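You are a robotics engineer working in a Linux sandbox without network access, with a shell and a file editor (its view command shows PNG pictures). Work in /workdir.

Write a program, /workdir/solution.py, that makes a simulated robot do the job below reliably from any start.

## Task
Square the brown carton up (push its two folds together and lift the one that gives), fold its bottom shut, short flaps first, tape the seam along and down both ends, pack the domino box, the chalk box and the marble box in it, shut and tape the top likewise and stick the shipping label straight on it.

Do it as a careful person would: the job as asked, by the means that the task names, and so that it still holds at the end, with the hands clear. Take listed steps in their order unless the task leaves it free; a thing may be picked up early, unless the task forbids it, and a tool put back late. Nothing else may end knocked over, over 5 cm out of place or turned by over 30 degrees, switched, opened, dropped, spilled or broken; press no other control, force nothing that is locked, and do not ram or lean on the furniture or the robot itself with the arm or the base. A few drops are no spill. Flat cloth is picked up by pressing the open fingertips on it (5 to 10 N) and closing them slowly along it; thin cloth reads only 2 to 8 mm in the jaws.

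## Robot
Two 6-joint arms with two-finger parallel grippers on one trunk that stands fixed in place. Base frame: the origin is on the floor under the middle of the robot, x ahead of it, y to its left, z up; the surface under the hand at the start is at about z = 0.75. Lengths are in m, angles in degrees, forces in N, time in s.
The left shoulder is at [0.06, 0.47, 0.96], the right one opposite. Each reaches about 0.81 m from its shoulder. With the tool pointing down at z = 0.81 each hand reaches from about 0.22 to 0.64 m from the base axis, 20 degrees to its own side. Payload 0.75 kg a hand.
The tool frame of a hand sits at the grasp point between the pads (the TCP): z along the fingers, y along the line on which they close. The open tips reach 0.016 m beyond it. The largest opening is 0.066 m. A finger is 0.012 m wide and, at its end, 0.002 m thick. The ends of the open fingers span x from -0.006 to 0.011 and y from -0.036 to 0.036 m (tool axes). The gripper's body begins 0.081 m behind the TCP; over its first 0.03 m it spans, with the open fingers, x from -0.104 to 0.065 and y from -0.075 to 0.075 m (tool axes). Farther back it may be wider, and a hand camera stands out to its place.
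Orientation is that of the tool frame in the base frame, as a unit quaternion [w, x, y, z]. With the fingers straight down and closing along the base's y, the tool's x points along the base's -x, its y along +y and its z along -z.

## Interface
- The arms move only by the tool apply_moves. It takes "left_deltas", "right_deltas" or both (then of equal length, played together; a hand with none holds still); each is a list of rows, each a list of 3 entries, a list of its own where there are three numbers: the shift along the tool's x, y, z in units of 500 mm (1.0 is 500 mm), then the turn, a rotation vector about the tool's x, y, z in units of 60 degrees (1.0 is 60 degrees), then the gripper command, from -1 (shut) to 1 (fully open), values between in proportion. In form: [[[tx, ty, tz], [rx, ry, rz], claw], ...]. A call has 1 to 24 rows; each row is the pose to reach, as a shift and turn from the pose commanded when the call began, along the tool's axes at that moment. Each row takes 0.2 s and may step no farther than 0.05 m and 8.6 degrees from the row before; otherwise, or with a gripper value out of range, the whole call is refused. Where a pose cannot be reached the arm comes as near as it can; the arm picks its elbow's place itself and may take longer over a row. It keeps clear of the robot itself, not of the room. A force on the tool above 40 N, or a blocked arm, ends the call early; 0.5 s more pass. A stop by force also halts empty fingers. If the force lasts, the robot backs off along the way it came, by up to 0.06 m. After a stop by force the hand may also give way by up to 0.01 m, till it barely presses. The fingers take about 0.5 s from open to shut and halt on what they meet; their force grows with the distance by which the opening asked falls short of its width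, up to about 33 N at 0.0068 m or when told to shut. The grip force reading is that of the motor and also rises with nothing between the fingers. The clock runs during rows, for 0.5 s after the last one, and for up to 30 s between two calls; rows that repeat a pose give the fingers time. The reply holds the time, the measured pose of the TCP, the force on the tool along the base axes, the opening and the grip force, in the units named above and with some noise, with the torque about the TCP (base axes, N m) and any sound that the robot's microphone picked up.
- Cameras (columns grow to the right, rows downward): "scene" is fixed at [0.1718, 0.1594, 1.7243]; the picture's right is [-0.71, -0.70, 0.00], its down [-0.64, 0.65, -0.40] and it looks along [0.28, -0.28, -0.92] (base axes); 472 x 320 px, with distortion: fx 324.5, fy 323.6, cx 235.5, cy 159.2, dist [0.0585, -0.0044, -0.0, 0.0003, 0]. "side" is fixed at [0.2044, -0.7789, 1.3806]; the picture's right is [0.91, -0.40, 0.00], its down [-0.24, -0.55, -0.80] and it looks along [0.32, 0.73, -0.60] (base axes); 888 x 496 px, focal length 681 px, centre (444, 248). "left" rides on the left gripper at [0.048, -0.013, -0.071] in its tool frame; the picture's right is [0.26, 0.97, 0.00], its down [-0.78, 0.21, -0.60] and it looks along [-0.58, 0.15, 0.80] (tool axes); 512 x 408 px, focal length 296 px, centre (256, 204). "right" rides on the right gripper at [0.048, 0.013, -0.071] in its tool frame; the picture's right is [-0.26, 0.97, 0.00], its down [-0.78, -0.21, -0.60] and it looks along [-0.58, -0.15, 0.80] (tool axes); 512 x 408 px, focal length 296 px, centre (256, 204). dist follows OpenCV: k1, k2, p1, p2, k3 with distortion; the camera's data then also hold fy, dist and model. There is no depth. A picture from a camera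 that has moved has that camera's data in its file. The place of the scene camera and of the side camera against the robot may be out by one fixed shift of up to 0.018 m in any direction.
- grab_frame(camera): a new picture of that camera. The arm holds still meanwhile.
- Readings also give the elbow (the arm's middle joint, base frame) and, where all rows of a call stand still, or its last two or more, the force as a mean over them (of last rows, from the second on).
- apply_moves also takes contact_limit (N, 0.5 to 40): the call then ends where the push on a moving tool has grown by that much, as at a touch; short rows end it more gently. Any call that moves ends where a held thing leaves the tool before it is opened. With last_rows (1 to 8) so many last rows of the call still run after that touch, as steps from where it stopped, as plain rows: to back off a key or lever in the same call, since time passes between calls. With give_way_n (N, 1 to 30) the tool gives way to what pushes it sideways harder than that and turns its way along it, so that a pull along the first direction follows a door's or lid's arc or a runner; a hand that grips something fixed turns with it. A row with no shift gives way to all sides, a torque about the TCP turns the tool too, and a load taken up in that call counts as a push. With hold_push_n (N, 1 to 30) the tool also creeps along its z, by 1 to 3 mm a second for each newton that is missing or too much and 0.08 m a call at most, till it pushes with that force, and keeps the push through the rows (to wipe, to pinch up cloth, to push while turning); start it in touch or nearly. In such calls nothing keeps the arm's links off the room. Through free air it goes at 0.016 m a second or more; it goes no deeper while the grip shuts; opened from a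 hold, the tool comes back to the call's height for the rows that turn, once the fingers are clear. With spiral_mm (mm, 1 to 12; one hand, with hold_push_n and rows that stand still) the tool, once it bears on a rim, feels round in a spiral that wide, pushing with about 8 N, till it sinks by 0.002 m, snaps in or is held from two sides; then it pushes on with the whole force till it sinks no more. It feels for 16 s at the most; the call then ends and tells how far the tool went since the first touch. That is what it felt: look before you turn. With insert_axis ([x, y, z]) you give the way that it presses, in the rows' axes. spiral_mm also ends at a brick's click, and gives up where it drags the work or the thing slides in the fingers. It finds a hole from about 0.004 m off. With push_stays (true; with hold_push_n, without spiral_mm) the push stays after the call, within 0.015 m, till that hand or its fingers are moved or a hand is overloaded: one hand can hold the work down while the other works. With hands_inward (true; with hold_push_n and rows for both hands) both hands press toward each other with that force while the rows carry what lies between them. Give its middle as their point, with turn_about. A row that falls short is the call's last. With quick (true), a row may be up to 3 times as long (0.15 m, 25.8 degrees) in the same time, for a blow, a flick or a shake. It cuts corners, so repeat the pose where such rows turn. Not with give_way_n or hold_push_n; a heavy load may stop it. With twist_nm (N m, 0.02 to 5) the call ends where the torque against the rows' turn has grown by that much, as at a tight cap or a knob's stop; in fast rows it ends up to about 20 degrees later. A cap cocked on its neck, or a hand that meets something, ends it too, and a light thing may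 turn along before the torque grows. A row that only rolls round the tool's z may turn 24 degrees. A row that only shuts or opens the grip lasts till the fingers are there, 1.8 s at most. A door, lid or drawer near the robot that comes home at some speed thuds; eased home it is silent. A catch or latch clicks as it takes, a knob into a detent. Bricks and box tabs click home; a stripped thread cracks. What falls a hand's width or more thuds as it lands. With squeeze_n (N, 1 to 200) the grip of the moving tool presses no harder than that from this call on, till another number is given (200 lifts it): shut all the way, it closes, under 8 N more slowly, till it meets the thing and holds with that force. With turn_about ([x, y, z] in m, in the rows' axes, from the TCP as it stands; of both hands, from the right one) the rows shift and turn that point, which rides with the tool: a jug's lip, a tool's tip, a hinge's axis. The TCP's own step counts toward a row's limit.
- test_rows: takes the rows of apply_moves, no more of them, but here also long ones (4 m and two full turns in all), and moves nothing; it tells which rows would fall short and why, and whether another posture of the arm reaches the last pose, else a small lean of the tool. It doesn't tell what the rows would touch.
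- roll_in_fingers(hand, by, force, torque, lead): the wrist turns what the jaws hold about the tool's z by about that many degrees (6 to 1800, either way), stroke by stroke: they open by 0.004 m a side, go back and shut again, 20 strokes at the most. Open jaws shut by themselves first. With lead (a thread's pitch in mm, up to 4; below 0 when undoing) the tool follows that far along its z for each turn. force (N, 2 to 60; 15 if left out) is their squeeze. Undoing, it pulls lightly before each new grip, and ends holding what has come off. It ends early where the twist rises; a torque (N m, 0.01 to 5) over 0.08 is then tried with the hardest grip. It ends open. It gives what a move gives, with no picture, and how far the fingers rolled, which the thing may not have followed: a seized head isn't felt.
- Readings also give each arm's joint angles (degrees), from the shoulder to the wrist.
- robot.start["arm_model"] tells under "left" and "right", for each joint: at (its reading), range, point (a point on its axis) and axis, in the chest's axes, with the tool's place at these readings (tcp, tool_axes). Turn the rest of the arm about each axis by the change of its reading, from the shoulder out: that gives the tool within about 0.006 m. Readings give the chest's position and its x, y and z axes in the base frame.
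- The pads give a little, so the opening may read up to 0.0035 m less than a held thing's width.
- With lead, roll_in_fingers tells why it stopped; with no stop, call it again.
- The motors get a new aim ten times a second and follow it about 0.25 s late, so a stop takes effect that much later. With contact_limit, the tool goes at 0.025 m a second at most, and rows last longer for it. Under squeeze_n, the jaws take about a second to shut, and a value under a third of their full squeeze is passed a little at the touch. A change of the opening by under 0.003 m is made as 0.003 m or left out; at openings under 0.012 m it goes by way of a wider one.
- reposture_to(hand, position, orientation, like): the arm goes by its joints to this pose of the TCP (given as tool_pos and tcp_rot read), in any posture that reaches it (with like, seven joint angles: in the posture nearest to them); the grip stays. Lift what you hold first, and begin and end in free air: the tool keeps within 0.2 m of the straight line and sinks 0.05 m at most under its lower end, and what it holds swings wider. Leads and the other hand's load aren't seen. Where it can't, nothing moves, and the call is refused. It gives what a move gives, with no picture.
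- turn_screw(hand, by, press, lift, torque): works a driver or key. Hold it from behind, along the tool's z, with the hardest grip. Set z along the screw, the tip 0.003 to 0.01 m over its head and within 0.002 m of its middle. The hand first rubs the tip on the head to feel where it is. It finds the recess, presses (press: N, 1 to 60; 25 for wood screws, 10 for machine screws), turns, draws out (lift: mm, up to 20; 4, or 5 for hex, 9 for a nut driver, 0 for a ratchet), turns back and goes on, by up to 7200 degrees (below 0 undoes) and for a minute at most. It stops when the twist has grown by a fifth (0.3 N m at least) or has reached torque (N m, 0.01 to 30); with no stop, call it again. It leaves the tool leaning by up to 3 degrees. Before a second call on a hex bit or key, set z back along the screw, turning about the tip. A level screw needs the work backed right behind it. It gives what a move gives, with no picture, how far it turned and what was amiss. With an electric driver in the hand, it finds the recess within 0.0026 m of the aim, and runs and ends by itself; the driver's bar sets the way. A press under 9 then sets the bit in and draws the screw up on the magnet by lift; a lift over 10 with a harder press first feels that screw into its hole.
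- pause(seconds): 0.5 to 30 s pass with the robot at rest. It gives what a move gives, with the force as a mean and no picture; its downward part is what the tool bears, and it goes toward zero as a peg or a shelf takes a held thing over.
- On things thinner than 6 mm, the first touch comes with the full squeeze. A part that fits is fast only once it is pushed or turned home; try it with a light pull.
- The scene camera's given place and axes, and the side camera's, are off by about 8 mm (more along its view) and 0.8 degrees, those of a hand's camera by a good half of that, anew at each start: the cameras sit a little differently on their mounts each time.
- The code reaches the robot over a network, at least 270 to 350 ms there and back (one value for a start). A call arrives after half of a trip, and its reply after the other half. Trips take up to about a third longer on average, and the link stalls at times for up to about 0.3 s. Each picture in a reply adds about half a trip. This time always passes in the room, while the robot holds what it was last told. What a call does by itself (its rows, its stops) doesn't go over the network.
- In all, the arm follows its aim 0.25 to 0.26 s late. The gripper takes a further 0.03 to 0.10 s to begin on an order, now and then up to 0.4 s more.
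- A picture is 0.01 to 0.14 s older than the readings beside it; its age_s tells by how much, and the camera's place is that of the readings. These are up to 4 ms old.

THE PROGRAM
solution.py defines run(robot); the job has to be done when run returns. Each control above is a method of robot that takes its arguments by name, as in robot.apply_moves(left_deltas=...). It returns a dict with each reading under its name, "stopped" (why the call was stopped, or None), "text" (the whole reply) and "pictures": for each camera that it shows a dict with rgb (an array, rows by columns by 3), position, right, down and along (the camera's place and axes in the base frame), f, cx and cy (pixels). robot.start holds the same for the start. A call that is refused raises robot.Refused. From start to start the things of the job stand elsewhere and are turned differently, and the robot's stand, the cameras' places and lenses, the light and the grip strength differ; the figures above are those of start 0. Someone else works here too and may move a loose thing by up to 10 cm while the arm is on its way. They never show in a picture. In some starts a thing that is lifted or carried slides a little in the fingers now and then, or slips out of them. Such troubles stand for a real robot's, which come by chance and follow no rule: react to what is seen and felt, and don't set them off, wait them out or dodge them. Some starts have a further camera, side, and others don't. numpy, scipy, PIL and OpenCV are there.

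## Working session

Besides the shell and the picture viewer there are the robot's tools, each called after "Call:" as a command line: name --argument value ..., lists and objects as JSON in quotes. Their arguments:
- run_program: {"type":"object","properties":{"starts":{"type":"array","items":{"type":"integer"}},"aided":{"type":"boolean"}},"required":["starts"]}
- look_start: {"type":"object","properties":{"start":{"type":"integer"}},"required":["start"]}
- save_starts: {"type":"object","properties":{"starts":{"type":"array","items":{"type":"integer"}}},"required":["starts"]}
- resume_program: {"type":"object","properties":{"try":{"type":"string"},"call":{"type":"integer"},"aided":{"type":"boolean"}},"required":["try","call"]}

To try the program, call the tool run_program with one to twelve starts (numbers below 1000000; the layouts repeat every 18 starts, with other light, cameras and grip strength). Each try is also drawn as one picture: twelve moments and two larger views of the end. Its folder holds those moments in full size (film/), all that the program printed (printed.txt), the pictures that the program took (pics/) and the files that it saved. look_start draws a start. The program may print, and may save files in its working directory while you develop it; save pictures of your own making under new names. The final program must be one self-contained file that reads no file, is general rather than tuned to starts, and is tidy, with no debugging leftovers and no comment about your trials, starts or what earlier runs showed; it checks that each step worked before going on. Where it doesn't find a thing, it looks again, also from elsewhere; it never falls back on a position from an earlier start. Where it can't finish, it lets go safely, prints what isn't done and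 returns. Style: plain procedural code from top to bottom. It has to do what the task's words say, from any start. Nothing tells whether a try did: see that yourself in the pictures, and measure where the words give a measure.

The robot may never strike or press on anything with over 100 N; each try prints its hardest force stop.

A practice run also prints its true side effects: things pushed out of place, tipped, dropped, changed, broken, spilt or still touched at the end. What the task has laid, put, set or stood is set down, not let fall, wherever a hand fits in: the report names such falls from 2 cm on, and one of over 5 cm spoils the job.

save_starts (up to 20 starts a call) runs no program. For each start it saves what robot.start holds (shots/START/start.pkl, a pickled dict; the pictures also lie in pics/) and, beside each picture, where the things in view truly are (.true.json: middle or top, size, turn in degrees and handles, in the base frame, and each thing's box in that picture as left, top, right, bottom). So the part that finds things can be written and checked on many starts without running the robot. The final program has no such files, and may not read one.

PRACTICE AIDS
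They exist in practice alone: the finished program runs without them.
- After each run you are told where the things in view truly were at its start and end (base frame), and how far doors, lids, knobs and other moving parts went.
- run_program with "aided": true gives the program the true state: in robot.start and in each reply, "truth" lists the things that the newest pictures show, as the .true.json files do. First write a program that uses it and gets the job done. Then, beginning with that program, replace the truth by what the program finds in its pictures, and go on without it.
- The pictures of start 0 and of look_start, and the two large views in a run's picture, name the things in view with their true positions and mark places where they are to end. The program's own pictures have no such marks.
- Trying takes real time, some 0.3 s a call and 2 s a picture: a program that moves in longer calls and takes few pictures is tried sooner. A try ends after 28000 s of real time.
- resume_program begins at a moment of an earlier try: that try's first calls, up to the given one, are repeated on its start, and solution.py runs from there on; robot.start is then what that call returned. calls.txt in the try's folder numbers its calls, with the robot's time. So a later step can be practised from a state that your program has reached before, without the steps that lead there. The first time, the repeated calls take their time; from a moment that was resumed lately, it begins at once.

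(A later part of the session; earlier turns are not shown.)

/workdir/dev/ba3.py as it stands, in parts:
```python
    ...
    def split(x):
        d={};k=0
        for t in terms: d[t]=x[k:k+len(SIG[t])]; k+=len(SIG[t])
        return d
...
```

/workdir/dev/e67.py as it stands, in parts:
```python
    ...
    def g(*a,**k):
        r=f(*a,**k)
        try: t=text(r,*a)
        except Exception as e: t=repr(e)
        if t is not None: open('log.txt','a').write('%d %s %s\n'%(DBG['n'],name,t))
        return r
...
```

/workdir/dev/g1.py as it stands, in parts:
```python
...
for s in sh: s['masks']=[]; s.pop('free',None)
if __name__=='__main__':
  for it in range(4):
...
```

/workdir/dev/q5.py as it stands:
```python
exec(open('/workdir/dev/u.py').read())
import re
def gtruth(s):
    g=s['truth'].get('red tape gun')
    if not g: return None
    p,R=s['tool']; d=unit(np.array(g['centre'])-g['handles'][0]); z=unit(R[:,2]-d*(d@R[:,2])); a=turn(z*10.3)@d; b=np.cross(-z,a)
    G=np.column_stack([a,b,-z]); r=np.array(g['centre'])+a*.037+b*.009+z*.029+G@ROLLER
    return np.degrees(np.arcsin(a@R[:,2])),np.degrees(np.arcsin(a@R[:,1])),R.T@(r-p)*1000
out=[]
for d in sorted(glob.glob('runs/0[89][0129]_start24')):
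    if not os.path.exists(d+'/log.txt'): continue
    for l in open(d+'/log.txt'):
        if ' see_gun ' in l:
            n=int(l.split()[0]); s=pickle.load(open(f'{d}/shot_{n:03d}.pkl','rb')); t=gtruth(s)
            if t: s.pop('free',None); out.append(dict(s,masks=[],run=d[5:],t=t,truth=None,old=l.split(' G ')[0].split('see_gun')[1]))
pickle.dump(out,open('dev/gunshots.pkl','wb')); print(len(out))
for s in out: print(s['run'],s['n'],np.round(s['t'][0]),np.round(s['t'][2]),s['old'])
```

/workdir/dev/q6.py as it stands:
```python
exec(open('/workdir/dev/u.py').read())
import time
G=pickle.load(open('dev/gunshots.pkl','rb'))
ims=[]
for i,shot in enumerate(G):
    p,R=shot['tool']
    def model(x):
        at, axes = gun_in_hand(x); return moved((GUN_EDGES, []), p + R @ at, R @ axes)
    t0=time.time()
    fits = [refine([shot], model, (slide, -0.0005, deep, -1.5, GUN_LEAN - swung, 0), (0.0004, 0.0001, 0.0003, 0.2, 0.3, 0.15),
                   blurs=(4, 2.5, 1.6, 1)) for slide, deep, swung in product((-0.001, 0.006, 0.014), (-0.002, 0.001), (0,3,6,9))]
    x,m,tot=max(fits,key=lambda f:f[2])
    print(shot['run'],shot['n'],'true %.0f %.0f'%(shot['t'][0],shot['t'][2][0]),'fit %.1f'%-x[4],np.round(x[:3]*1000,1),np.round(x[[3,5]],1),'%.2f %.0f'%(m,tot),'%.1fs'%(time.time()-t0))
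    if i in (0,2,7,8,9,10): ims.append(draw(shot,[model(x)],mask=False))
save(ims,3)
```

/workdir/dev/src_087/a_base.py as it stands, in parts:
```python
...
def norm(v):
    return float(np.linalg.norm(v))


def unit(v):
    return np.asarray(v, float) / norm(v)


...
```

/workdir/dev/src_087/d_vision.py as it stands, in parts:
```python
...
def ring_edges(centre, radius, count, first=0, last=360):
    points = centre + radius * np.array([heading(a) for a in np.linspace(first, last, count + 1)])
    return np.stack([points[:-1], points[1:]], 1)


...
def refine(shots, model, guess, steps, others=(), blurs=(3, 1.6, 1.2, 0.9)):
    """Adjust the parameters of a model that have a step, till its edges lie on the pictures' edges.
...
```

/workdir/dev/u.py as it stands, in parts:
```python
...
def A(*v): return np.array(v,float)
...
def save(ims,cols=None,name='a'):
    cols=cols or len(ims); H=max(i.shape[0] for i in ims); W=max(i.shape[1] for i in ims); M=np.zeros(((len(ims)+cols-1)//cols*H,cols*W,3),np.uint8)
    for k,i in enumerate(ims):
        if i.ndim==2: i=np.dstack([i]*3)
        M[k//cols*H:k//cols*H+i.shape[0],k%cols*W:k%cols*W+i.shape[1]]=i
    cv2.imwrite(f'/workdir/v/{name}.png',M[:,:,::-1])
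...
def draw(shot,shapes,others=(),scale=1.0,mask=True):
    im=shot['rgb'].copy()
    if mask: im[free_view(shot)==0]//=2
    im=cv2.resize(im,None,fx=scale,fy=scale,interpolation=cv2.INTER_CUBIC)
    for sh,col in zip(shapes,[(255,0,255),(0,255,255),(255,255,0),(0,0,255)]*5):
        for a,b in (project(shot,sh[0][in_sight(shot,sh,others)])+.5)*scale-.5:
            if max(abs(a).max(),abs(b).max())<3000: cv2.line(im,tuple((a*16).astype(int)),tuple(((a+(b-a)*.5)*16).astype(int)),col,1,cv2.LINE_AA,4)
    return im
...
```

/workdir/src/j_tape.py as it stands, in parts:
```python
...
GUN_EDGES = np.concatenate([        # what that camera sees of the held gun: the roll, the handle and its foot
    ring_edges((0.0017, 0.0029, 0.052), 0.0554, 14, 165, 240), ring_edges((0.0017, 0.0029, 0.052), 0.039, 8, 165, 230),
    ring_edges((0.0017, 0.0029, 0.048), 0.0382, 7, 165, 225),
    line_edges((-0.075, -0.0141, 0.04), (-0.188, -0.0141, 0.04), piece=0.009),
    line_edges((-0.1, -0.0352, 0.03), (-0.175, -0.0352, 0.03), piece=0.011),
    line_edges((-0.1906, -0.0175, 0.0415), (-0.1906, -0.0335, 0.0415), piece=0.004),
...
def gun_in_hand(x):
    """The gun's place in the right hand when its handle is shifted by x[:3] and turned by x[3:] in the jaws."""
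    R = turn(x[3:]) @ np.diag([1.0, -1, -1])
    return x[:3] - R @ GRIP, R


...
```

```bash
cd /workdir && cat src/d_vision.py; cat src/i_fold.py
```

```text
# ---------------------------------------------------------------- fitting shapes to pictures

def line_edges(*corners, piece=0.02):
    """A chain of straight lines cut into short pieces: an array of (start, end)."""
    chains = [np.linspace(a, b, int(norm(np.subtract(b, a)) / piece + 0.7) + 1) for a, b in zip(corners, corners[1:])]
    return np.concatenate([np.stack([chain[:-1], chain[1:]], 1) for chain in chains])


def ring_edges(centre, radius, count, first=0, last=360):
    points = centre + radius * np.array([heading(a) for a in np.linspace(first, last, count + 1)])
    return np.stack([points[:-1], points[1:]], 1)


def block_edges(box):
    centre, R, half = box
    pieces = []
    for k in range(3):
        line = np.linspace(-half[k], half[k], int(half[k] * 100 + 0.63) + 1)[:, None] * R[:, k]
        for i, j in ((1, 1), (1, -1), (-1, 1), (-1, -1)):
            points = centre + line + i * half[k - 1] * R[:, k - 1] + j * half[k - 2] * R[:, k - 2]
            pieces.append(np.stack([points[:-1], points[1:]], 1))
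    return np.concatenate(pieces)


def shape_of(blocks):
    """A shape is an array of edge pieces with a list of the blocks that fill it."""
    return np.concatenate([block_edges(box) for box in blocks]), list(blocks)


def moved(shape, p, R):
    return p + shape[0] @ R.T, [(p + R @ centre, R @ axes, half) for centre, axes, half in shape[1]]


def hidden(eye, points, blocks):
    """Which points are hidden from the eye by the blocks."""
    out = np.zeros(len(points), bool)
    for centre, R, half in blocks:
        start, way = (eye - centre) @ R, (points - eye) @ R + 1e-9
        a, b = (0.0004 - half - start) / way, (half - 0.0004 - start) / way
        near, far = np.minimum(a, b).max(1), np.maximum(a, b).min(1)
        out |= (near < far) & (near < 1) & (far > 0)
    return out


def free_view(shot):
    """The pixels of a picture that show neither the hand's own fingers, nor the other arm, nor a load."""
    if 'free' not in shot:
        free = np.zeros(shot['rgb'].shape[:2], np.uint8)
        free[3:-3, 3:-3] = 1
        for points in shot['masks']:
            points = points[(points - shot['p']) @ shot['R'][:, 2] > 0.008]
            if len(points) > 2:
                hull = cv2.convexHull(np.clip(project(shot, points), -3000, 3000).astype(np.int32))
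                cv2.fillConvexPoly(free, hull, 0)
                cv2.polylines(free, [hull], True, 0, 16)
        shot['free'] = free
    return shot['free']


def slopes(shot, blur):
    """The colour steps across the picture's columns and rows, as relative changes."""
    level = np.log(shot['rgb'].astype(np.float32) + 25)
    level = cv2.GaussianBlur(level + 1.5 * (level - level.mean(2, keepdims=True)), (0, 0), blur)
    return [cv2.Sobel(level, cv2.CV_32F, *way, ksize=1) * 1.25 * (blur + 0.5) for way in ((1, 0), (0, 1))]


def sample(image, pixels):
    flat = pixels.reshape(-1, 2).astype(np.float32)
    padded = np.resize(flat, (len(flat) // 1000 + 1, 1000, 2))
    values = cv2.remap(image, padded, None, cv2.INTER_LINEAR).reshape(padded.size // 2, -1)
    return values[:len(flat)].reshape(pixels.shape[:-1] + values.shape[1:])


def edge_strength(shot, steps, ends, samples=4, most=1.0):
    """How clearly each piece with these ends (..., 2, 2) lies on an edge of the picture, and how much it counts."""
    along = ends[..., 1, :] - ends[..., 0, :]
    length = np.linalg.norm(along, axis=-1) + 1e-6
    pixels = ends[..., :1, :] + (np.arange(samples)[:, None] + 0.5) / samples * along[..., None, :]
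    right, down = (sample(image, pixels).mean(-2) for image in steps)
    step = np.linalg.norm(right * along[..., 1:] - down * along[..., :1], axis=-1) / length
    seen = sample(free_view(shot), pixels).min((-1, -2)) * np.minimum(length / 10, 1)
    return (np.log1p(np.minimum(step, most) / 0.03) - 0.7) * seen, seen


def in_sight(shot, shape, others=()):
    middle = shape[0].mean(1)
    return ~hidden(shot['p'], middle, [*shape[1], *others]) & ((middle - shot['p']) @ shot['R'][:, 2] > 0.03)


def best_shots(shots, shape, count):
    """The pictures that show most of a shape."""
    def shown(shot):
        ends = project(shot, shape[0][in_sight(shot, shape)])
        return (sample(free_view(shot), ends).min((1, 2)) * np.linalg.norm(ends[:, 1] - ends[:, 0], axis=1) ** 0.5).sum()
    return sorted(shots, key=shown, reverse=True)[:count] if len(shots) > count else shots


def distinct(found, keep, angle):
    """The best few places out of (score, x, y, yaw) that differ from each other."""
    best = []
    for _, x, y, yaw in sorted(found, reverse=True):
        if len(best) < keep and all(np.hypot(x - b[0], y - b[1]) > 0.025 or abs(wrap(yaw - b[2])) > angle for b in best):
            best.append((x, y, yaw))
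    return best


def edge_places(shots, model, guess, yaws, reach, keep, bare=0.0):
    """The likeliest places of a model within `reach` of a guess and with so much bare table round, going by its edges."""
    line = np.arange(-reach, reach + 0.001, 0.008)
    grid = np.stack(np.meshgrid(line, line, [0], indexing='ij'), -1).reshape(-1, 3)
    grid = grid[bare_round(guess[:3] + grid) >= bare] if bare else grid
    steps, found = [slopes(shot, 3.5) for shot in shots], []
    for yaw in yaws:
        shape, score = model(np.r_[guess[:3], yaw, guess[4:]]), np.zeros(len(grid))
        for shot, step in zip(shots, steps):
            seen = in_sight(shot, shape)
            pieces = shape[0][seen][::1 + seen.sum() // 90]
            if len(pieces):
                ends = project(shot, grid[:, None, None] + pieces).astype(np.float32)
                score += edge_strength(shot, step, ends, 1, 0.25)[0].sum(1) * seen.sum() / len(pieces)
        found += [(score[k], *(guess[:2] + grid[k, :2]), yaw) for k in np.argsort(-score)[:12]]
    return [np.r_[x, y, guess[2], yaw, guess[4:]] for x, y, yaw in distinct(found, keep, 14)]


def coloured(shot, hue):
    """How well each pixel agrees with a hue in degrees, or with white for None."""
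    tone, depth, light = np.moveaxis(cv2.cvtColor(shot['rgb'].astype(np.float32) / 255, cv2.COLOR_RGB2HSV), 2, 0)
    if hue is None:
        return ramp(depth, 0.22, 0.12) * ramp(light, 0.55, 0.7)
    width = 20 if abs(wrap(hue - 20)) < 30 else 32
    return ramp(np.abs(wrap(tone - hue)), width, width / 2) * ramp(depth, 0.12, 0.22) * ramp(light, 0.1, 0.2)


CELL = 0.004
CELLS = np.stack(np.meshgrid(np.arange(0.1, 0.9, CELL), np.arange(-0.85, 0.65, CELL), indexing='ij'), -1)


def bare_round(points):
    """How far the table is bare, or covered by the carton alone, round each point."""
    cells = np.clip(np.round((points[..., :2] - CELLS[0, 0]) / CELL).astype(int), 0, np.array(CELLS.shape[:2]) - 1)
    return S['bare'][cells[..., 0], cells[..., 1]]


def colour_map(shots, hue, z):
    """How well each cell of the level z agrees with a hue, mostly by the pictures that show it steeply and near."""
    points = np.dstack([CELLS, np.full(CELLS.shape[:2], z)])
    total, count = np.zeros(CELLS.shape[:2]), np.full(CELLS.shape[:2], 0.15)
    for shot in shots:
        pixels = project(shot, points)
        sight = points - shot['p']
        seen = sample(free_view(shot), pixels)[..., 0] * (sight @ shot['R'][:, 2] > 0.03)
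        seen = seen * sight[..., 2] ** 2 / (sight ** 2).sum(-1) ** 2
        total, count = total + seen * sample(coloured(shot, hue), pixels)[..., 0], count + seen
    return total / count


def colour_places(shots, hue, z, patches, yaws, keep):
    """The likeliest (x, y, yaw) of a thing whose top at the level z has patches (x, y, length, width) of a hue."""
    picture_of, found = colour_map(shots, hue, z), []
    line = np.arange(-55, 56) * CELL
    around = np.stack(np.meshgrid(line, line, indexing='ij'), -1)
    for yaw in yaws:
        local = around @ about_z(yaw)[:2, :2]
        outside = np.array([(np.abs(local - patch[:2]) - np.divide(patch[2:], 2)).max(-1) for patch in patches])
        inner, rim = outside.min(0) < 0, (outside.min(0) > 0.014) & (outside[0] < 0.034)
        score = cv2.filter2D(picture_of, -1, inner / inner.sum() - 2.5 * rim / rim.sum(), borderType=cv2.BORDER_CONSTANT)
        peaks = (score > 0.12) & (score == cv2.dilate(score, np.ones((9, 9), np.uint8)))
        found += [(value, *cell, yaw) for value, cell in zip(score[peaks], CELLS[peaks])]
    return distinct(found, keep, 180)


def refine(shots, model, guess, steps, others=(), blurs=(3, 1.6, 1.2, 0.9)):
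    """Adjust the parameters of a model that have a step, till its edges lie on the pictures' edges.

    Gives the parameters, the edges' mean strength and their total strength."""
    x, steps = np.array(guess, float), np.diag(steps)[np.nonzero(steps)]
    random, size = np.random.default_rng(0), len(steps)
    for blur in blurs:
        shape, offsets, tables, weights, rates = model(x), np.arange(-15, 16) * blur * 0.4, [], [], []
        changed = np.array([model(x + step)[0].mean(1) for step in steps])
        for shot in shots:
            seen = in_sight(shot, shape, others)
            ends = project(shot, shape[0][seen])
            normal = (ends[:, 1] - ends[:, 0])[:, ::-1] * [1, -1]
            normal /= np.linalg.norm(normal, axis=1)[:, None] + 1e-9
            table, weight = edge_strength(shot, slopes(shot, blur), ends[:, None] + offsets[:, None, None] * normal[:, None, None])
            rate_of = ((project(shot, changed[:, seen]) - project(shot, shape[0][seen].mean(1))) * normal).sum(-1)
            used = weight[:, 15] > 0
            tables, weights, rates = tables + [table[used]], weights + [weight[used, 15]], rates + [rate_of[:, used]]
        table, rates, kept = np.vstack(tables), np.hstack(rates) / (blur * 0.4), np.zeros((1, size))
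        for spread in (blur + 1.5) * 0.82 ** np.arange(20):
            moves = (random.uniform(size=(160, size)) < 3 / size) * random.normal(0, spread, (160, size))
            trials = np.vstack([kept, kept[random.integers(len(kept), size=160)] + moves])
            at = np.clip(15 + trials @ rates, 0, 29.999)
            row, low = np.arange(len(table)), at.astype(int)
            total = (table[row, low] * (1 + low - at) + table[row, low + 1] * (at - low)).sum(1)
            order = np.argsort(0.02 * (trials ** 2).sum(1) - total)
            kept = trials[order[:2 + int(4 * spread)]]
        x = x + kept[0] @ steps
    return x, float(total[order[0]] / max(np.hstack(weights).sum(), 12)), float(total[order[0]])


# ---------------------------------------------------------------- folding the flaps

FLANK = np.array([0.0075, 0, TIP])      # the lower edge of the fingertips of a leaning hand


def seam():
    """The upright carton's middle, the way along its seam toward the robot, and the way across it to the left."""
    x = S['things']['carton']
    return x[:3], -heading(x[YAW]), heading(x[YAW] + 90)


def outward(k):
    return heading(S['things']['carton'][YAW] + (180, 0, 90, -90)[k - NEAR])


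def on_flap(k, angle, far, off=0.002):
    """The point `far` from the fold of a flap that stands at `angle`, and `off` outside its middle plane."""
    out = outward(k)
    hinge = seam()[0] + (out * (WIDE + CARD / 2) + Z * HIGH if k >= LEFT else out * (LONG + CARD / 2) + Z * (HIGH - CARD))
    return hinge + (Z * cosd(angle) - out * sind(angle)) * far + (out * cosd(angle) + Z * sind(angle)) * off


def leaning(near, left):
    """The direction of fingers whose hand leans by these angles toward the carton's near end and to its left."""
    _, t, w = seam()
    return unit(-t * np.tan(np.radians(near)) - w * np.tan(np.radians(left)) - Z)


def note_flaps(**angles):
    for k, name in enumerate(('near', 'far', 'left', 'right'), NEAR):
        S['things']['carton'][k] = angles.get(name, S['things']['carton'][k])


def on_short_flaps(angle, left=0, sense=1):
    """The lower finger of the left hand on the near flap, and the far finger of the right hand on the far flap.

    They bear with their pads, for the carton would slip off the bare fingers and fall flat again."""
    _, t, w = seam()
    push = {k: -(outward(k) * cosd(angle) + Z * sind(angle)) * 3 * ramp(angle, 0, 30) for k in (NEAR, FAR)}
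    width = np.interp(angle, (55, 85), (0.036, 0.012))
    near = placed(on_flap(NEAR, angle, 0.056 - 0.016 * ramp(angle, 50, 100)) + w * 0.018, axes_zy(leaning(46, left), Z * sense),
                  (0.0025, -sense * (width / 2 + 0.002 * ramp(angle, 40, 60)), TIP))
    far = placed(on_flap(FAR, angle, 0.056) + w * 0.018, axes_zy(leaning(-8 - 12 * ramp(angle, 20, 90), -15), t), (0.0025, -0.033, TIP))
    return dict(left=(*near, claw(width), push[NEAR]), right=(*far, 1.0, push[FAR]))


def astride(near, left, up, force=0.0):
    """The open right hand with the tip of its near finger at this place over the middle of the carton's top."""
    middle, t, w = seam()
    point = middle + t * near + w * left + Z * (HIGH + up)
    return (*placed(point, axes_zy(leaning(-20, -15), t), (0.0025, 0.034, TIP)), 1.0, -Z * force)


def on_edge(k, angle, near, azimuth, lean, force):
    """A shut hand that bears down on the edge of a long flap with the flank of its fingers, from that flap's side.

    The fingers do not slip there, whereas the carton would slide away from a push on the flap's face."""
    t = seam()[1]
    R = axes_zx(-(outward(k) * cosd(azimuth) + t * sind(azimuth)) * sind(lean) - Z * cosd(lean), -Z)
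    return (*placed(on_flap(k, angle, FLAP) + t * near, R, FLANK + [0.0066, 0, -0.022]), -1.0, force)


def on_long_flap(k, angle, azimuth):
    """The left hand folding the left flap, or the right hand folding the right one till its tips are on the left one."""
    force = -np.interp(angle, (-25, 0), (2.5, 5)) * (Z + outward(k) * 0.3 * ramp(angle, 70, 45))
    if k == LEFT:
        return on_edge(k, angle, 0.087, azimuth, 90 - 14 * ramp(angle, 45, 70), force)
    return on_edge(k, angle, -0.045, azimuth, 90 - 33 * ramp(angle, 30, 78), force - Z * 3 * ramp(angle, 72, 84))


def pressing(near, left, R, width=0.0):
    """A hand with these axes that presses on the carton's top at this place from its middle."""
    middle, t, w = seam()
    return (*placed(middle + t * near + w * left + Z * (HIGH + 0.002), R, FLANK), claw(width), -Z * 12)


def from_left(azimuths, leans):
    """Axes of the left hand leaning to the left, and turned by an azimuth toward the carton's near end."""
    _, t, w = seam()
    return [axes_zx(-(w * cosd(a) + t * sind(a)) * sind(lean) - Z * cosd(lean), -Z) for a, lean in product(azimuths, leans)]


def check_bearing(hand):
    """A hand that presses on the carton sinks far if it has missed it, and stays high if something is in the way."""
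    check(abs(pose(hand)[0][2] - aim(hand)[0][2]) < 0.008, f'the {hand} hand does not bear on the carton as it should')


def set_on(hand, target):
    """Lower a hand from above on to what it is to press, and press."""
    move(**{hand: shifted(target, Z * 0.008)}, step=0.02)
    move(**{hand: target[:3]}, step=0.004)
    move(**{hand: target}, hold=2)
    check_bearing(hand)


def press(hand, targets):
    """Bring a hand over the target that suits it best and press there."""
    set_on(hand, approach(hand, targets, lambda target: [shifted(target, Z * 0.045), target]))


def lift_off(hand, by=Z * 0.045):
    """Ease a hand's push and take it away."""
    follow(**{hand: between(aim(hand), shifted(aim(hand), Z * 0.012), 4) + between(shifted(aim(hand), Z * 0.012), shifted(aim(hand), by), 4)})


def fold_short_flaps():
    """Fold both short flaps in, and keep them down with the right hand."""
    first = min(-15, *S['things']['carton'][NEAR:LEFT] - 12)
    approach('right', [0], lambda _: [shifted(on_short_flaps(first)['right'], Z * 0.04), astride(0.047, 0.01, 0)])
    how = approach('left', list(product((0, 12, 24), (1, -1))), lambda how: [
        shifted(on_short_flaps(first, *how)['left'], Z * 0.04 + seam()[1] * 0.035), *(on_short_flaps(a, *how)['left'] for a in (50, 100))])
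    move(**on_short_flaps(first, *how), step=0.02)
    sweep(lambda angle: on_short_flaps(angle, *how), first, 100, 4.5, hold=1)
    for _ in range(3):
        if pose('left')[0][2] > aim('left')[0][2] + 0.004:
            shift('left', 0 * Z, S['left']['push'] - Z * 2, hold=2)
    move(right=astride(0.03, 0.014, 0.0025, 3), step=0.005)
    move(right=astride(0.047, 0.01, -0.0145, 5.5), step=0.005, hold=1)
    note_flaps(near=90, far=90)
    shift('left', Z * 0.09 + seam()[1] * 0.07)


def fold_long_flap(hand, k, azimuths, goal):
    """Set a hand on a long flap and fold it to an angle. Gives the function for that hand's further poses."""
    first = S['things']['carton'][k]
    azimuth = approach(hand, azimuths, lambda azimuth: [shifted(on_long_flap(k, first, azimuth), Z * 0.04)]
                       + [on_long_flap(k, angle, azimuth) for angle in (first, 45, 70, 85)])

    def poses_at(angle):
        return {hand: on_long_flap(k, angle, azimuth)}

    set_on(hand, poses_at(first)[hand])
    sweep(poses_at, first, goal, 4, hold=1)
    check_bearing(hand)
    return poses_at


def hold_seam():
    """Press on both long flaps with the left hand, near the carton's near end."""
    press('left', [pressing(0.068, 0, R, 0.036 / abs(R[:, 1] @ seam()[2])) for R in from_left((55, 70, 42), (45, 35, 55))])


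def fold_long_flaps():
    """Fold the left flap and then the right one over the short ones. The hands take turns in holding them down."""
    w = seam()[2]
    poses_at = fold_long_flap('left', LEFT, (33, 20, 8), 42)
    move(right=astride(0.045, 0.002, 0.01), step=0.006)
    move(right=astride(0.03, -0.004, 0.06), step=0.012)
    move(right=astride(0, -0.02, 0.12))
    sweep(poses_at, 42, 86, 4, hold=1)
    note_flaps(left=90)
    press('right', [pressing(-0.055, 0.035, axes_zy(leaning(-6, left), w)) for left in (0, -8)])
    lift_off('left')
    press('left', [pressing(0.045, 0.03, R) for R in from_left((25, 12, 38), (48, 40))])
    lift_off('right')
    fold_long_flap('right', RIGHT, (0, -15, 15), 84)
    note_flaps(right=90)
    lift_off('left')
    hold_seam()
    lift_off('right')
```

```bash
cd /workdir && python dev/q6.py; grep -n "ROLLER\|'gun'" src/*.py | head -30
```

```text
089_start24 177 true -11 183 fit -11.7 [-1.5 -0.1 -1.4] [-4.9 -0.2] 1.72 54 1.4s
089_start24 180 true -11 184 fit -9.0 [-3.9 -0.8  0.2] [-3.1 -1.3] 1.68 56 1.4s
089_start24 187 true -5 192 fit -5.7 [ 1.  -0.2 -0.7] [-0.5 -1.1] 2.54 79 1.4s
089_start24 194 true -4 196 fit -3.1 [ 4.1 -0.7 -1.6] [-1.9 -1.1] 2.73 71 1.4s
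089_start24 201 true -2 199 fit -5.2 [ 5.9 -0.2 -7.9] [-1.  -0.6] 2.68 61 1.4s
089_start24 208 true 0 201 fit -7.5 [ 6.2 -2.1 -4.6] [-2.7 -0.1] 2.03 57 1.4s
089_start24 218 true -0 205 fit -3.3 [ 9.7 -0.2 -8.4] [-1.6 -1.6] 2.66 59 1.3s
090_start24 177 true -11 183 fit -9.9 [-4.2 -0.9  2.9] [-2.2 -0.9] 1.91 66 1.4s
091_start24 177 true -9 186 fit -11.2 [ 0.2 -0.4 -3.4] [-1.9  0.1] 1.82 54 1.4s
092_start24 177 true -4 187 fit -4.5 [-0.5 -0.4 -1.9] [-3.2 -0. ] 2.01 56 1.4s
092_start24 200 true -6 194 fit -6.0 [ 5.7 -0.2  0.3] [-1.3 -1.1] 2.52 79 1.6s
src/e_things.py:9:ROLL, ROLLER, HANDLE = np.array([[0, 0, 0.029], [0.104, -0.06, 0.029], [-0.127, -0.0255, 0.029]])      # on the lying gun
src/e_things.py:22:SHAPES['gun'] = (np.concatenate([block_edges(block(HANDLE, [0.13, 0.0215, 0.027])), ring_edges(ROLL + Z * 0.023, 0.0545, 24),
src/e_things.py:23:                                 ring_edges(ROLL + Z * 0.023, 0.038, 20), ring_edges(ROLLER + Z * 0.023, 0.013, 8)]),
src/e_things.py:24:                 [block(HANDLE, [0.13, 0.0215, 0.027]), block(ROLLER - Z * 0.004, [0.026, 0.026, 0.05])]
src/e_things.py:32:    'gun': (0, 0.047, [(0, 0, 0.068, 0.068), (*HANDLE[:2], 0.13, 0.024)], 360, 360)}
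src/f_look.py:44:    side = 1 - 2 * (name == 'gun')
src/j_tape.py:35:    S['right'].update(held=(p, R), point=p + R @ ROLLER, load=p + SHAPES['gun'][0][::3, 0] @ R.T)
src/j_tape.py:72:        poses = tipping(S['things']['gun'], *option)
src/j_tape.py:79:        option = reach_for('gun', 'right', lambda: options, poses_of)
src/j_tape.py:81:        x = S['things'].pop('gun')
src/j_tape.py:95:        S['things']['gun'] = x
src/j_tape.py:96:        find('gun')
src/j_tape.py:107:    S['things']['gun'] = x
src/j_tape.py:116:    p, R, grip = with_gun(ROLLER, middle + t * near + Z * up, gun_axes(tilt, t))
```

View /workdir/v/a.png

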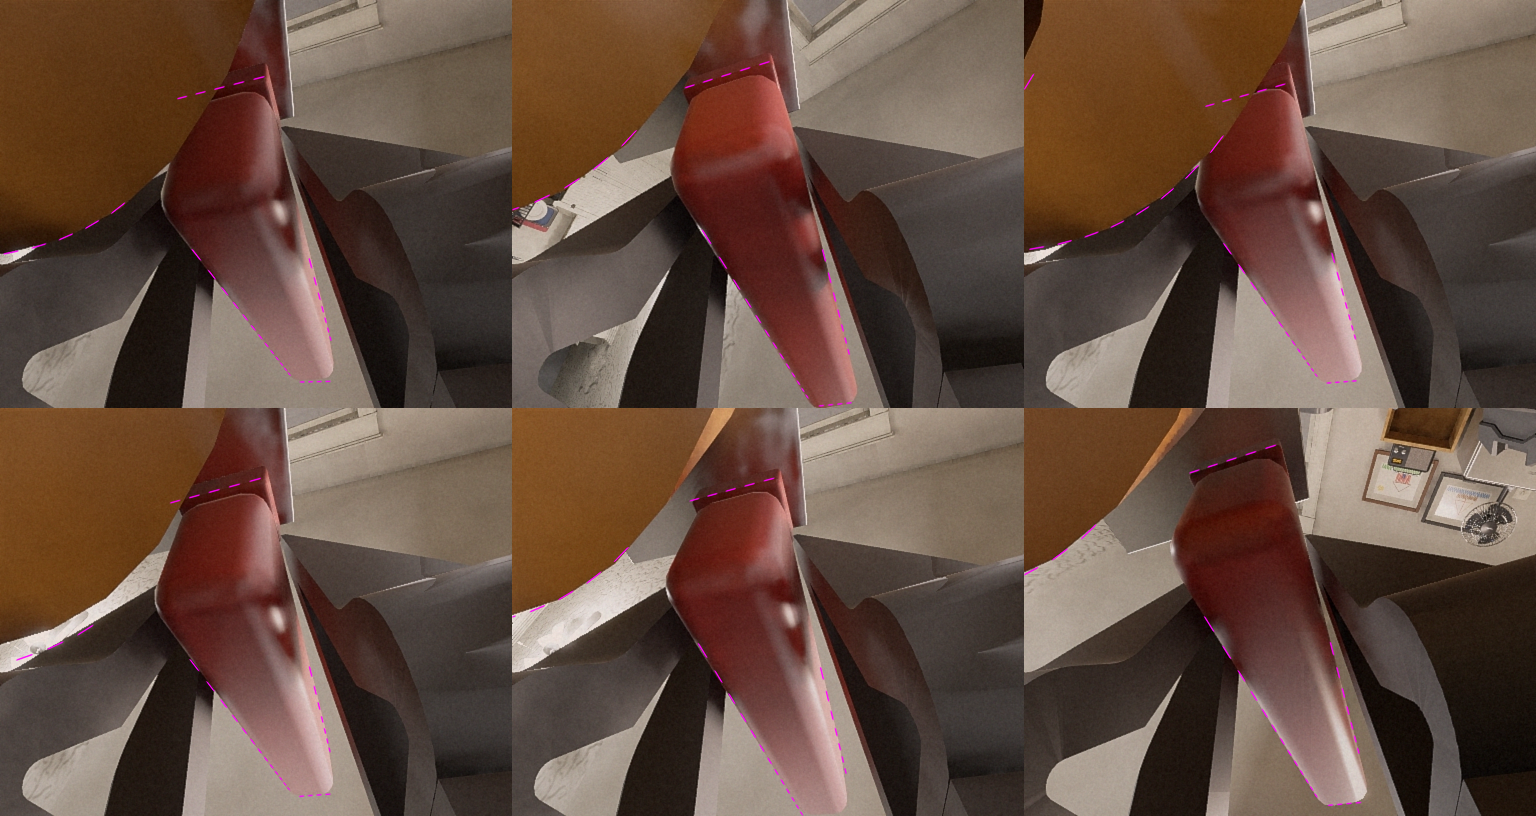

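```bash
cd /workdir && cat > dev/q7.py <<'EOF'
exec(open('/workdir/dev/u.py').read())
G=pickle.load(open('dev/gunshots.pkl','rb'))
ims=[]
for i in (0,2,10):
    im=G[i]['rgb'][:,100:400]
    im=(255*(im/255.)**0.6).astype(np.uint8)
    ims.append(cv2.resize(im,None,fx=2,fy=2,interpolation=cv2.INTER_CUBIC))
save(ims,3)
s=G[0]; p,R=s['tool']; print(R.T@(s['p']-p), R.T@s['R'], s['f'], s.keys())
EOF
python dev/q7.py; sed -n 1,60p src/b_calib.py
```

```text
[ 0.0419  0.0104 -0.0663] [[-0.2578 -0.7847 -0.5637]
 [ 0.9662 -0.2066 -0.1543]
 [ 0.0046 -0.5844  0.8114]] 296.5 dict_keys(['rgb', 'f', 'c', 'hand', 'q', 'other', 'gap', 'p', 'R', 'tool', 'masks', 'n', 'truth', 'things', 'run', 't', 'old'])


# ---------------------------------------------------------------- cameras and their calibration

SURVEY = {
    'left': [[67, 0, 110, -21, 75, 52], [67, -5, 112, -21, 53, 111], [38, 30, 58, 7, 93, 89],
             [0, 19, 117, 78, 80, 24], [33, 6, 128, 97, 45, 23], [-9, 8, 131, 79, 69, -12],
             [38, 29, 65, 18, 89, -50], [18, 15, 82, 14, 88, -94], [72, 0, 109, -34, 90, -26]],
    'right': [[39, 21, 68, 5, 102, 79], [56, 8, 102, -24, 70, 96], [53, -16, 121, 26, 43, 61],
              [72, 6, 117, -42, 93, 9], [71, 8, 119, -56, 70, -5], [24, 19, 83, 14, 80, -82],
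              [37, 34, 45, 3, 115, -58], [-2, 26, 107, 72, 85, -4], [-19, -6, 133, 56, 65, 3]]}


def begin(robot):
    S.update(robot=robot, read=robot.start, table=0.75, things={}, heard='')
    for hand in HANDS:
        p, R = read_pose(hand)
        shot = robot.start['pictures'][hand]
        Rc = Rotation.from_matrix(np.column_stack([shot['right'], shot['down'], shot['along']])).as_matrix()
        S[hand] = dict(offset=np.zeros(6), friction=np.ones(6), grip=1.0,
                       mount=(R.T @ (shot['position'] - p), R.T @ Rc))
    for hand in HANDS:
        empty(hand)
        sync(hand)


def camera_pose(hand, q, mount):
    p, R = forward(hand, q)
    return p + R @ mount[0], R @ mount[1]


def picture(hand):
    """A picture from a hand, with its camera's calibrated place."""
    shot = call('grab_frame', camera=hand)['pictures'][hand]
    return situated(dict(rgb=np.asarray(shot['rgb'], np.uint8), f=shot['f'], c=np.array([shot['cx'], shot['cy']]) - 0.5,
                         hand=hand, q=read_joints(hand), other=read_joints(OTHER[hand]), gap=gap(hand)))


def situated(shot):
    """Add to a picture where its camera was and which parts of the robot stand in its view."""
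    hand, other = shot['hand'], OTHER[shot['hand']]
    q = shot['q'] + S[hand]['offset']
    shot['p'], shot['R'] = camera_pose(hand, q, S[hand]['mount'])
    shot['tool'] = p, R = forward(hand, q)
    finger = np.vstack([FINGER, FINGER_ROOT]) + [0, shot['gap'] / 2, 0]
    elbow, wrist, p2, R2 = links(other, shot['other'] + S[other]['offset'])
    ball = 0.05 * np.vstack([np.eye(3), -np.eye(3)])
    points = p2 + gripper_points(0.05) @ R2.T
    shot['masks'] = [p + finger @ R.T, p + finger * [1, -1, 1] @ R.T, points[:2 * len(FINGER)], points[2 * len(FINGER):],
                     np.vstack([wrist + ball, elbow + ball])]
    shot['masks'] += [at + S[h]['load'] @ axes.T for h, at, axes in ((hand, p, R), (other, p2, R2)) if S[h]['load'] is not None]
    return shot


def project(shot, points):
    local = (np.asarray(points, float) - shot['p']) @ shot['R']
    return shot['c'] + shot['f'] * local[..., :2] / np.maximum(local[..., 2:], 1e-3)


def rays(shot, pixels):
```

View /workdir/v/a.png

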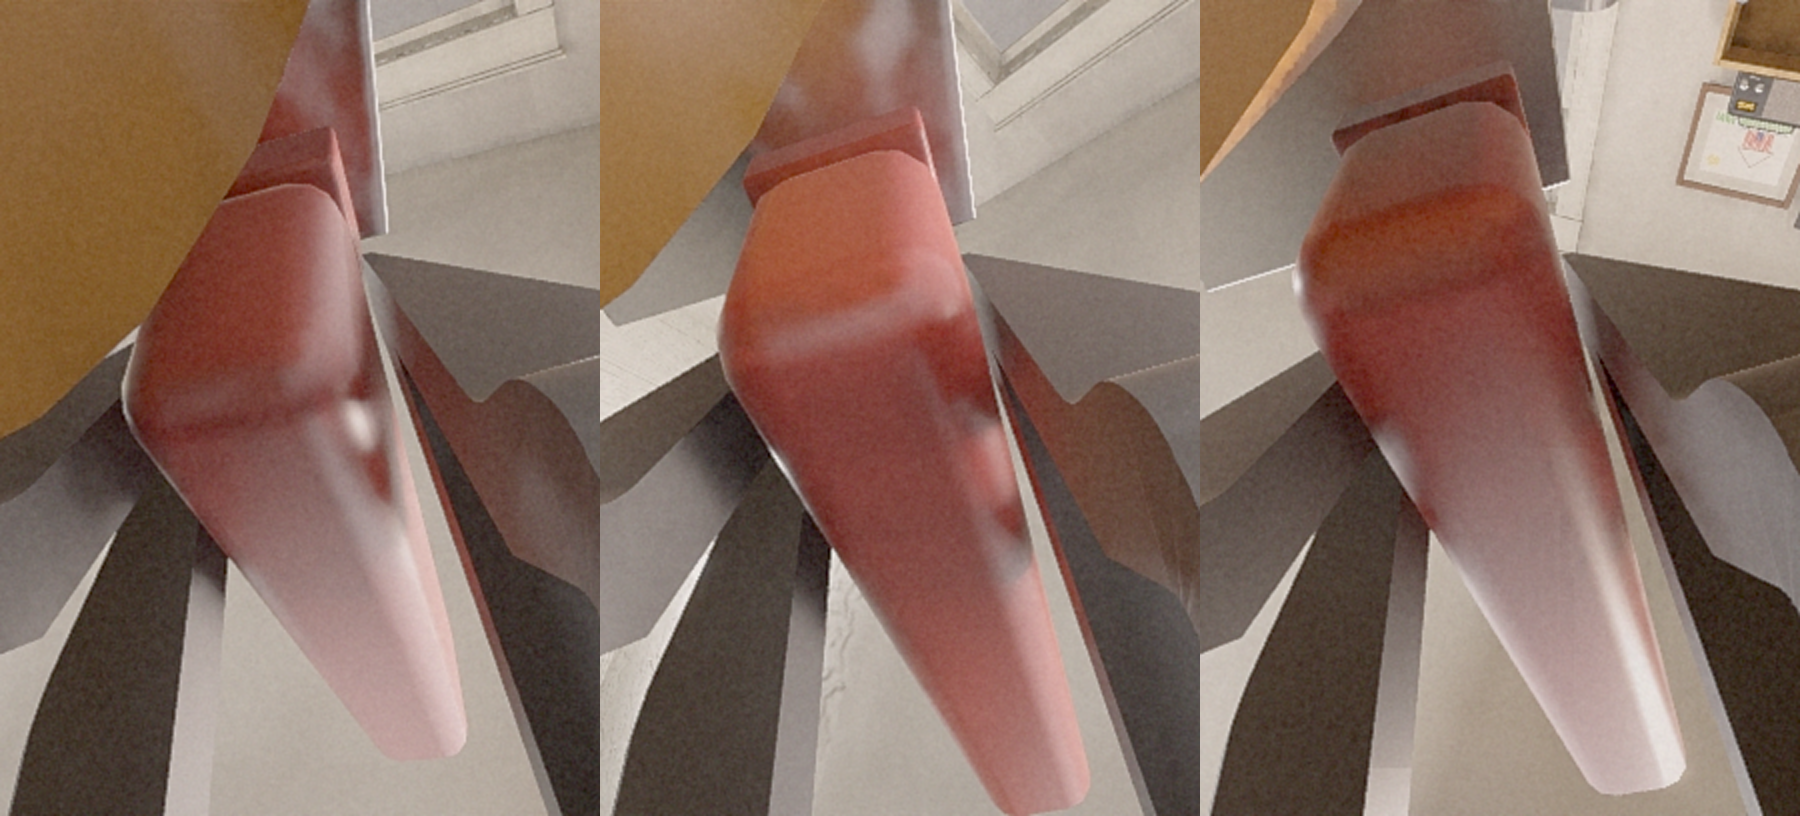

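```bash
cd /workdir && sed -i "s#runs/0\[89\]\[0129\]_start24#runs/0[89]*_start*#" dev/q5.py && python dev/q5.py
```

```text
55
084_start17 180 -4.0 [182.  28. -17.]  [183.   34.5 -17.4] piv -4.1 
084_start17 250 -5.0 [182.  27. -18.]  [183.   34.5 -17.3] piv -4.1 
084_start17 540 -5.0 [183.  28. -17.]  [183.5  34.5 -15.7] piv -4.1 
084_start9 177 -1.0 [188.  34.  -6.]  [184.3  34.5  -1.7] piv -0.4 
084_start9 496 -2.0 [188.  34.  -9.]  [183.7  34.5  -5.3] piv -1.5 
086_start0 189 -5.0 [181.  38.  -8.]  [182.2  34.5 -20.1] piv -5.3 
086_start0 491 -6.0 [183.  36. -10.]  [182.3  34.5 -15.6] piv -4.5 
086_start1 157 -2.0 [183.  37.  -4.]  [183.5  34.5  -8.9] piv -2.1 
086_start1 471 -2.0 [183.  36.  -4.]  [183.7  34.5 -18.5] piv -5.5 
086_start3 180 -4.0 [188.  35.  -8.]  [183.9  34.5 -12.8] piv -4.0 
086_start3 468 -5.0 [188.  34. -10.]  [183.6  34.5 -13.3] piv -4.7 
087_start20 194 -6.0 [186.  39. -24.]  [181.6  34.5 -18. ] piv -5.5 
087_start20 515 -6.0 [187.  39. -25.]  [182.2  34.5 -20.2] piv -5.7 
087_start20 590 -5.0 [190.  38. -21.]  [185.2  34.5 -14.3] piv -4.4 
087_start22 191 -5.0 [191.  36. -24.]  [183.2  34.5 -14.4] piv -5.0 
087_start23 212 -6.0 [188.  21. -26.]  [184.6  34.5 -20.6] piv -5.2 
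087_start24 177 14.0 [188.  36.  24.]  [193.7  34.5   7.2] piv 3.6 
087_start24 183 14.0 [193.  38.  24.]  [192.1  34.5   1. ] piv -0.1 
087_start24 189 12.0 [197.  26.  17.]  [191.1  34.5 -32.1] piv -5.5 
087_start24 230 11.0 [186.  38.  16.]  [183.7  34.5  -8.1] piv -1.7 
087_start24 236 11.0 [190.  39.  16.]  [186.8  34.5   8.6] piv 0.3 
087_start24 242 10.0 [195.  37.  13.]  [190.3  34.5 -15.8] piv -1.4 
087_start24 283 16.0 [186.  39.  31.]  [195.3  34.5  -5.4] piv -0.3 
087_start24 289 15.0 [194.  37.  29.]  [197.3  34.5  16.1] piv 3.9 
087_start24 295 16.0 [198.  40.  30.]  [201.4  34.5   6.7] piv 5.4 
087_start24 336 14.0 [187.  38.  27.]  [194.2  34.5  -0.8] piv 0.7 
087_start24 342 14.0 [192.  41.  25.]  [190.9  34.5   6.9] piv 0.6 
087_start24 348 13.0 [196.  38.  24.]  [194.4  34.5 -23.8] piv -2.9 
087_start25 212 -1.0 [186.  33. -11.]  [183.5  34.5  -3.2] piv -0.5 
087_start25 218 2.0 [189.  32.  -1.]  [187.   34.5  12.3] piv 3.2 
087_start25 224 4.0 [192.  32.   4.]  [187.6  34.5   6.5] piv 5.4 
087_start25 264 -0.0 [188.  35.  -8.]  [184.8  34.5  -1.6] piv 0.1 
087_start25 270 2.0 [191.  31.  -1.]  [187.7  34.5   5.4] piv -0.9 
087_start25 276 2.0 [193.  31.   0.]  [190.2  34.5  -1.3] piv 2.9 
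087_start25 323 -4.0 [185.  35.  -8.]  [183.4  34.5 -10. ] piv -4.8 
087_start25 329 -4.0 [189.  32.  -8.]  [186.6  34.5  -1.1] piv -4.6 
087_start25 335 -4.0 [191.  31.  -8.]  [186.   34.5  -3.6] piv -1.1 
087_start25 377 9.0 [188.  32.  21.]  [191.4  34.5  -1.5] piv -0.8 
087_start25 383 9.0 [191.  32.  20.]  [191.2  34.5  15.6] piv 2.0 
087_start25 389 9.0 [193.  32.  19.]  [189.6  34.5  20. ] piv 10.5 
088_start25 212 -1.0 [186.  36. -10.]  [183.4  34.5  -3.1] piv -0.5 
088_start25 222 -1.0 [187.  33. -10.]  [183.4  34.5  -3. ] piv -0.5 
088_start25 231 1.0 [188.  32.  -3.]  [186.8  34.5   4.3] piv 3.2 
088_start25 240 5.0 [192.  34.   8.]  [190.4  34.5  14.8] piv 5.3 
089_start24 177 -11.0 [183.  38. -55.]  [181.6  34.5 -45.6] piv -11.7 
089_start24 180 -11.0 [184.  37. -56.]  [181.7  34.5 -46.1] piv -11.8 
089_start24 187 -5.0 [192.  36. -42.]  [188.1  34.5 -25.4] piv -5.7 
089_start24 194 -4.0 [196.  39. -37.]  [192.2  34.5 -17.7] piv -3.1 
089_start24 201 -2.0 [199.  34. -32.]  [193.3  34.5 -30.3] piv -5.0 
089_start24 208 0.0 [201.  26. -26.]  [192.4  34.5 -33.8] piv -7.2 
089_start24 218 -0.0 [205.  31. -28.]  [197.8  34.5 -25. ] piv -3.2 
090_start24 177 -11.0 [183.  39. -54.]  [180.3  34.5 -31.5] piv -9.9 
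091_start24 177 -9.0 [186.  39. -51.]  [183.6  34.5 -45.7] piv -11.2 
092_start24 177 -4.0 [187.  40. -35.]  [187.2  34.5 -22.7] piv -4.5 
092_start24 200 -6.0 [194.  38. -40.]  [192.6  34.5 -25.4] piv -6.0 
```

```bash
cd /workdir && cat > dev/q8.py <<'EOF'
exec(open('/workdir/dev/u.py').read())
from scipy.optimize import least_squares
G=pickle.load(open('dev/gunshots.pkl','rb'))
G=[s for s in G if s['t'][0]<(3 if s['run']<'089' else -3)]
names='hx0 hx1 hz r hw fx fyl fyr fz py px pz cx cy cr cz hr'.split()
g0=dict(hx0=-.1915,hx1=-.0605,hz=.0425,r=.005,hw=.0112,fx=-.0568,fyl=-.0135,fyr=-.0375,fz=.012,py=-.047,px=-.075,pz=.004,cx=.0017,cy=.0029,cr=.0554,cz=.052,hr=.039)
EYE=A(-.04,-.037,.088)
def tangent(a,b,r,side):
    d=unit(b-a); out=[]
    for p in (a,b):
        v=p-EYE; v=v-d*(v@d); n=np.cross(d,unit(v))*side; s=r/norm(v); out.append(p+r*(n*np.sqrt(1-s*s)-unit(v)*s))
    return out
def seg(a,b,n): c=np.linspace(a,b,n+1); return np.stack([c[:-1],c[1:]],1)
def parts(g):
    r=g['r']; yl,yr=-.0255+g['hw']-r,-.0255-g['hw']+r; z=g['hz']-r; x0,x1=g['hx0']+r,g['hx1']-r
    P={}
    a,b=tangent(A(x1,yl,z),A(x0,yl,z),r,1); 
    if a[1]<yl: a,b=tangent(A(x1,yl,z),A(x0,yl,z),r,-1)
    P['left']=seg(a,b,16)
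    a,b=tangent(A(x1,yr,z),A(x0,yr,z),r,1)
    if a[1]>yr: a,b=tangent(A(x1,yr,z),A(x0,yr,z),r,-1)
    P['right']=seg(a,b,16)
    a,b=tangent(A(x0,yl,z),A(x0,yr,z),r,1)
    if a[2]<z: a,b=tangent(A(x0,yl,z),A(x0,yr,z),r,-1)
    P['end']=seg(a,b,3)
    a,b=tangent(A(x1,yl,z),A(x1,yl,g['fz']+.004),r,1)
    if a[1]<yl: a,b=tangent(A(x1,yl,z),A(x1,yl,g['fz']+.004),r,-1)
    P['frontleft']=seg(a,b,5)
    P['foot']=seg(A(g['fx'],g['fyl'],g['fz']),A(g['fx'],g['fyr'],g['fz']),5)
    P['footright']=seg(A(g['fx'],g['fyr'],g['fz']),A(g['fx']-.01,g['fyr'],g['fz']),2)
    P['footleft']=seg(A(g['fx'],g['fyl'],g['fz']),A(g['fx']-.004,g['fyl'],g['fz']),1)
    P['plate']=seg(A(-.035,g['py'],g['pz']),A(g['px'],g['py'],g['pz']),8)
    P['platerear']=seg(A(g['px'],g['py'],g['pz']),A(g['px'],g['py']+.005,g['pz']),1)
    P['rim']=ring_edges((g['cx'],g['cy'],g['cz']),g['cr'],20,165,225)
    P['hub']=ring_edges((g['cx'],g['cy'],g['cz']),g['hr'],8,165,230)
    return P
def edges(g): return np.concatenate(list(parts(g).values()))
def world(s,x,E):
    p,R=s['tool']; at,axes=gun_in_hand(x); return p+R@at+E@(R@axes).T
if __name__=='__main__':
    old=GUN_EDGES; XS=[]
    for s in G:
        p,R=s['tool']
        m=lambda x:(world(s,x,old),[])
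        fits=[refine([s],m,(sl,-.0005,dp,-1.5,-s['t'][0],0),(0.0004,0.0001,0.0003,0.2,0.05,0.15),blurs=(3,1.6,1)) for sl,dp in product((-.002,.003,.008),(-.003,0,.003,.006))]
        XS.append(max(fits,key=lambda f:f[2])[0])
    pickle.dump((XS,g0),open('dev/gunba.pkl','wb'))
    ims=[draw(s,[(world(s,x,edges(g0)),[])],mask=False) for s,x in list(zip(G,XS))[::max(1,len(G)//6)]]
    save(ims[:6],3); print(len(G)); print(np.round(np.array(XS)*[1000,1000,1000,1,1,1],1))
EOF
python dev/q8.py
```

```text
35
[[-4.7  0.7  2.2 -1.2  4.2 -0.3]
 [-4.6  0.6  2.3 -0.7  4.2 -0.3]
 [-4.2  0.6  3.5 -0.6  4.2 -0.4]
 [-4.2  1.   4.9 -2.5  0.7  0.1]
 [-4.8  0.4  5.7 -1.9  1.7  0.1]
 [-5.3  0.7  3.7 -1.3  5.1  0.2]
 [-3.3  1.1  2.6 -1.7  5.5  0.3]
 [-5.   0.8  3.8 -0.3  2.1  0.1]
 [-5.   0.9  2.6  0.1  2.   0.1]
 [-4.   0.4  6.3 -0.2  4.  -0.5]
 [-4.   0.4  7.8 -0.6  4.9 -0.3]
 [-5.6  0.2  6.  -1.3  5.6  0.1]
 [-4.9  0.2  4.3 -1.4  5.6  0.1]
 [-2.4  0.3  6.3 -1.1  4.5  0.2]
 [-4.2  0.6  8.  -1.5  5.  -0.2]
 [-2.7  0.6  2.4 -1.7  5.3 -0.6]
 [-5.6  1.9  4.6 -1.9  0.6 -1. ]
 [-3.2  1.6  4.2 -1.1 -1.9 -1.7]
 [-4.2  1.2  4.4 -1.8 -0.1 -0.6]
 [-1.1  1.4  4.4 -0.6 -2.1 -1.6]
 [ 1.   1.7  3.5 -1.  -2.8 -1.4]
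 [-4.3  1.8 12.4 -3.2  4.3 -0.4]
 [-3.3  1.2 14.7 -2.   3.7 -0.7]
 [ 0.7  1.4 12.1 -0.1  4.2 -0.2]
 [-5.5  2.   4.5 -1.8  0.6 -1. ]
 [-4.3  2.2  0.7 -2.3  0.5  0.3]
 [-2.8  1.3  5.1 -0.7 -1.  -1.6]
 [-1.7 -0.2 -1.5 -3.8 11.  -0.5]
 [-1.9 -1.  -0.4 -3.3 11.3 -0.6]
 [ 0.9 -0.5 -0.2  0.1  5.5 -1.2]
 [ 4.1 -0.6 -1.7 -2.5  3.3 -1.1]
 [-2.2 -0.3  1.2 -0.8 10.6 -0.5]
 [-0.3 -0.3 -2.2 -3.5  9.1 -0.3]
 [-1.3 -1.   2.3 -4.   4.6 -0.7]
 [ 5.7 -0.   0.2 -1.7  6.1 -1. ]]
```

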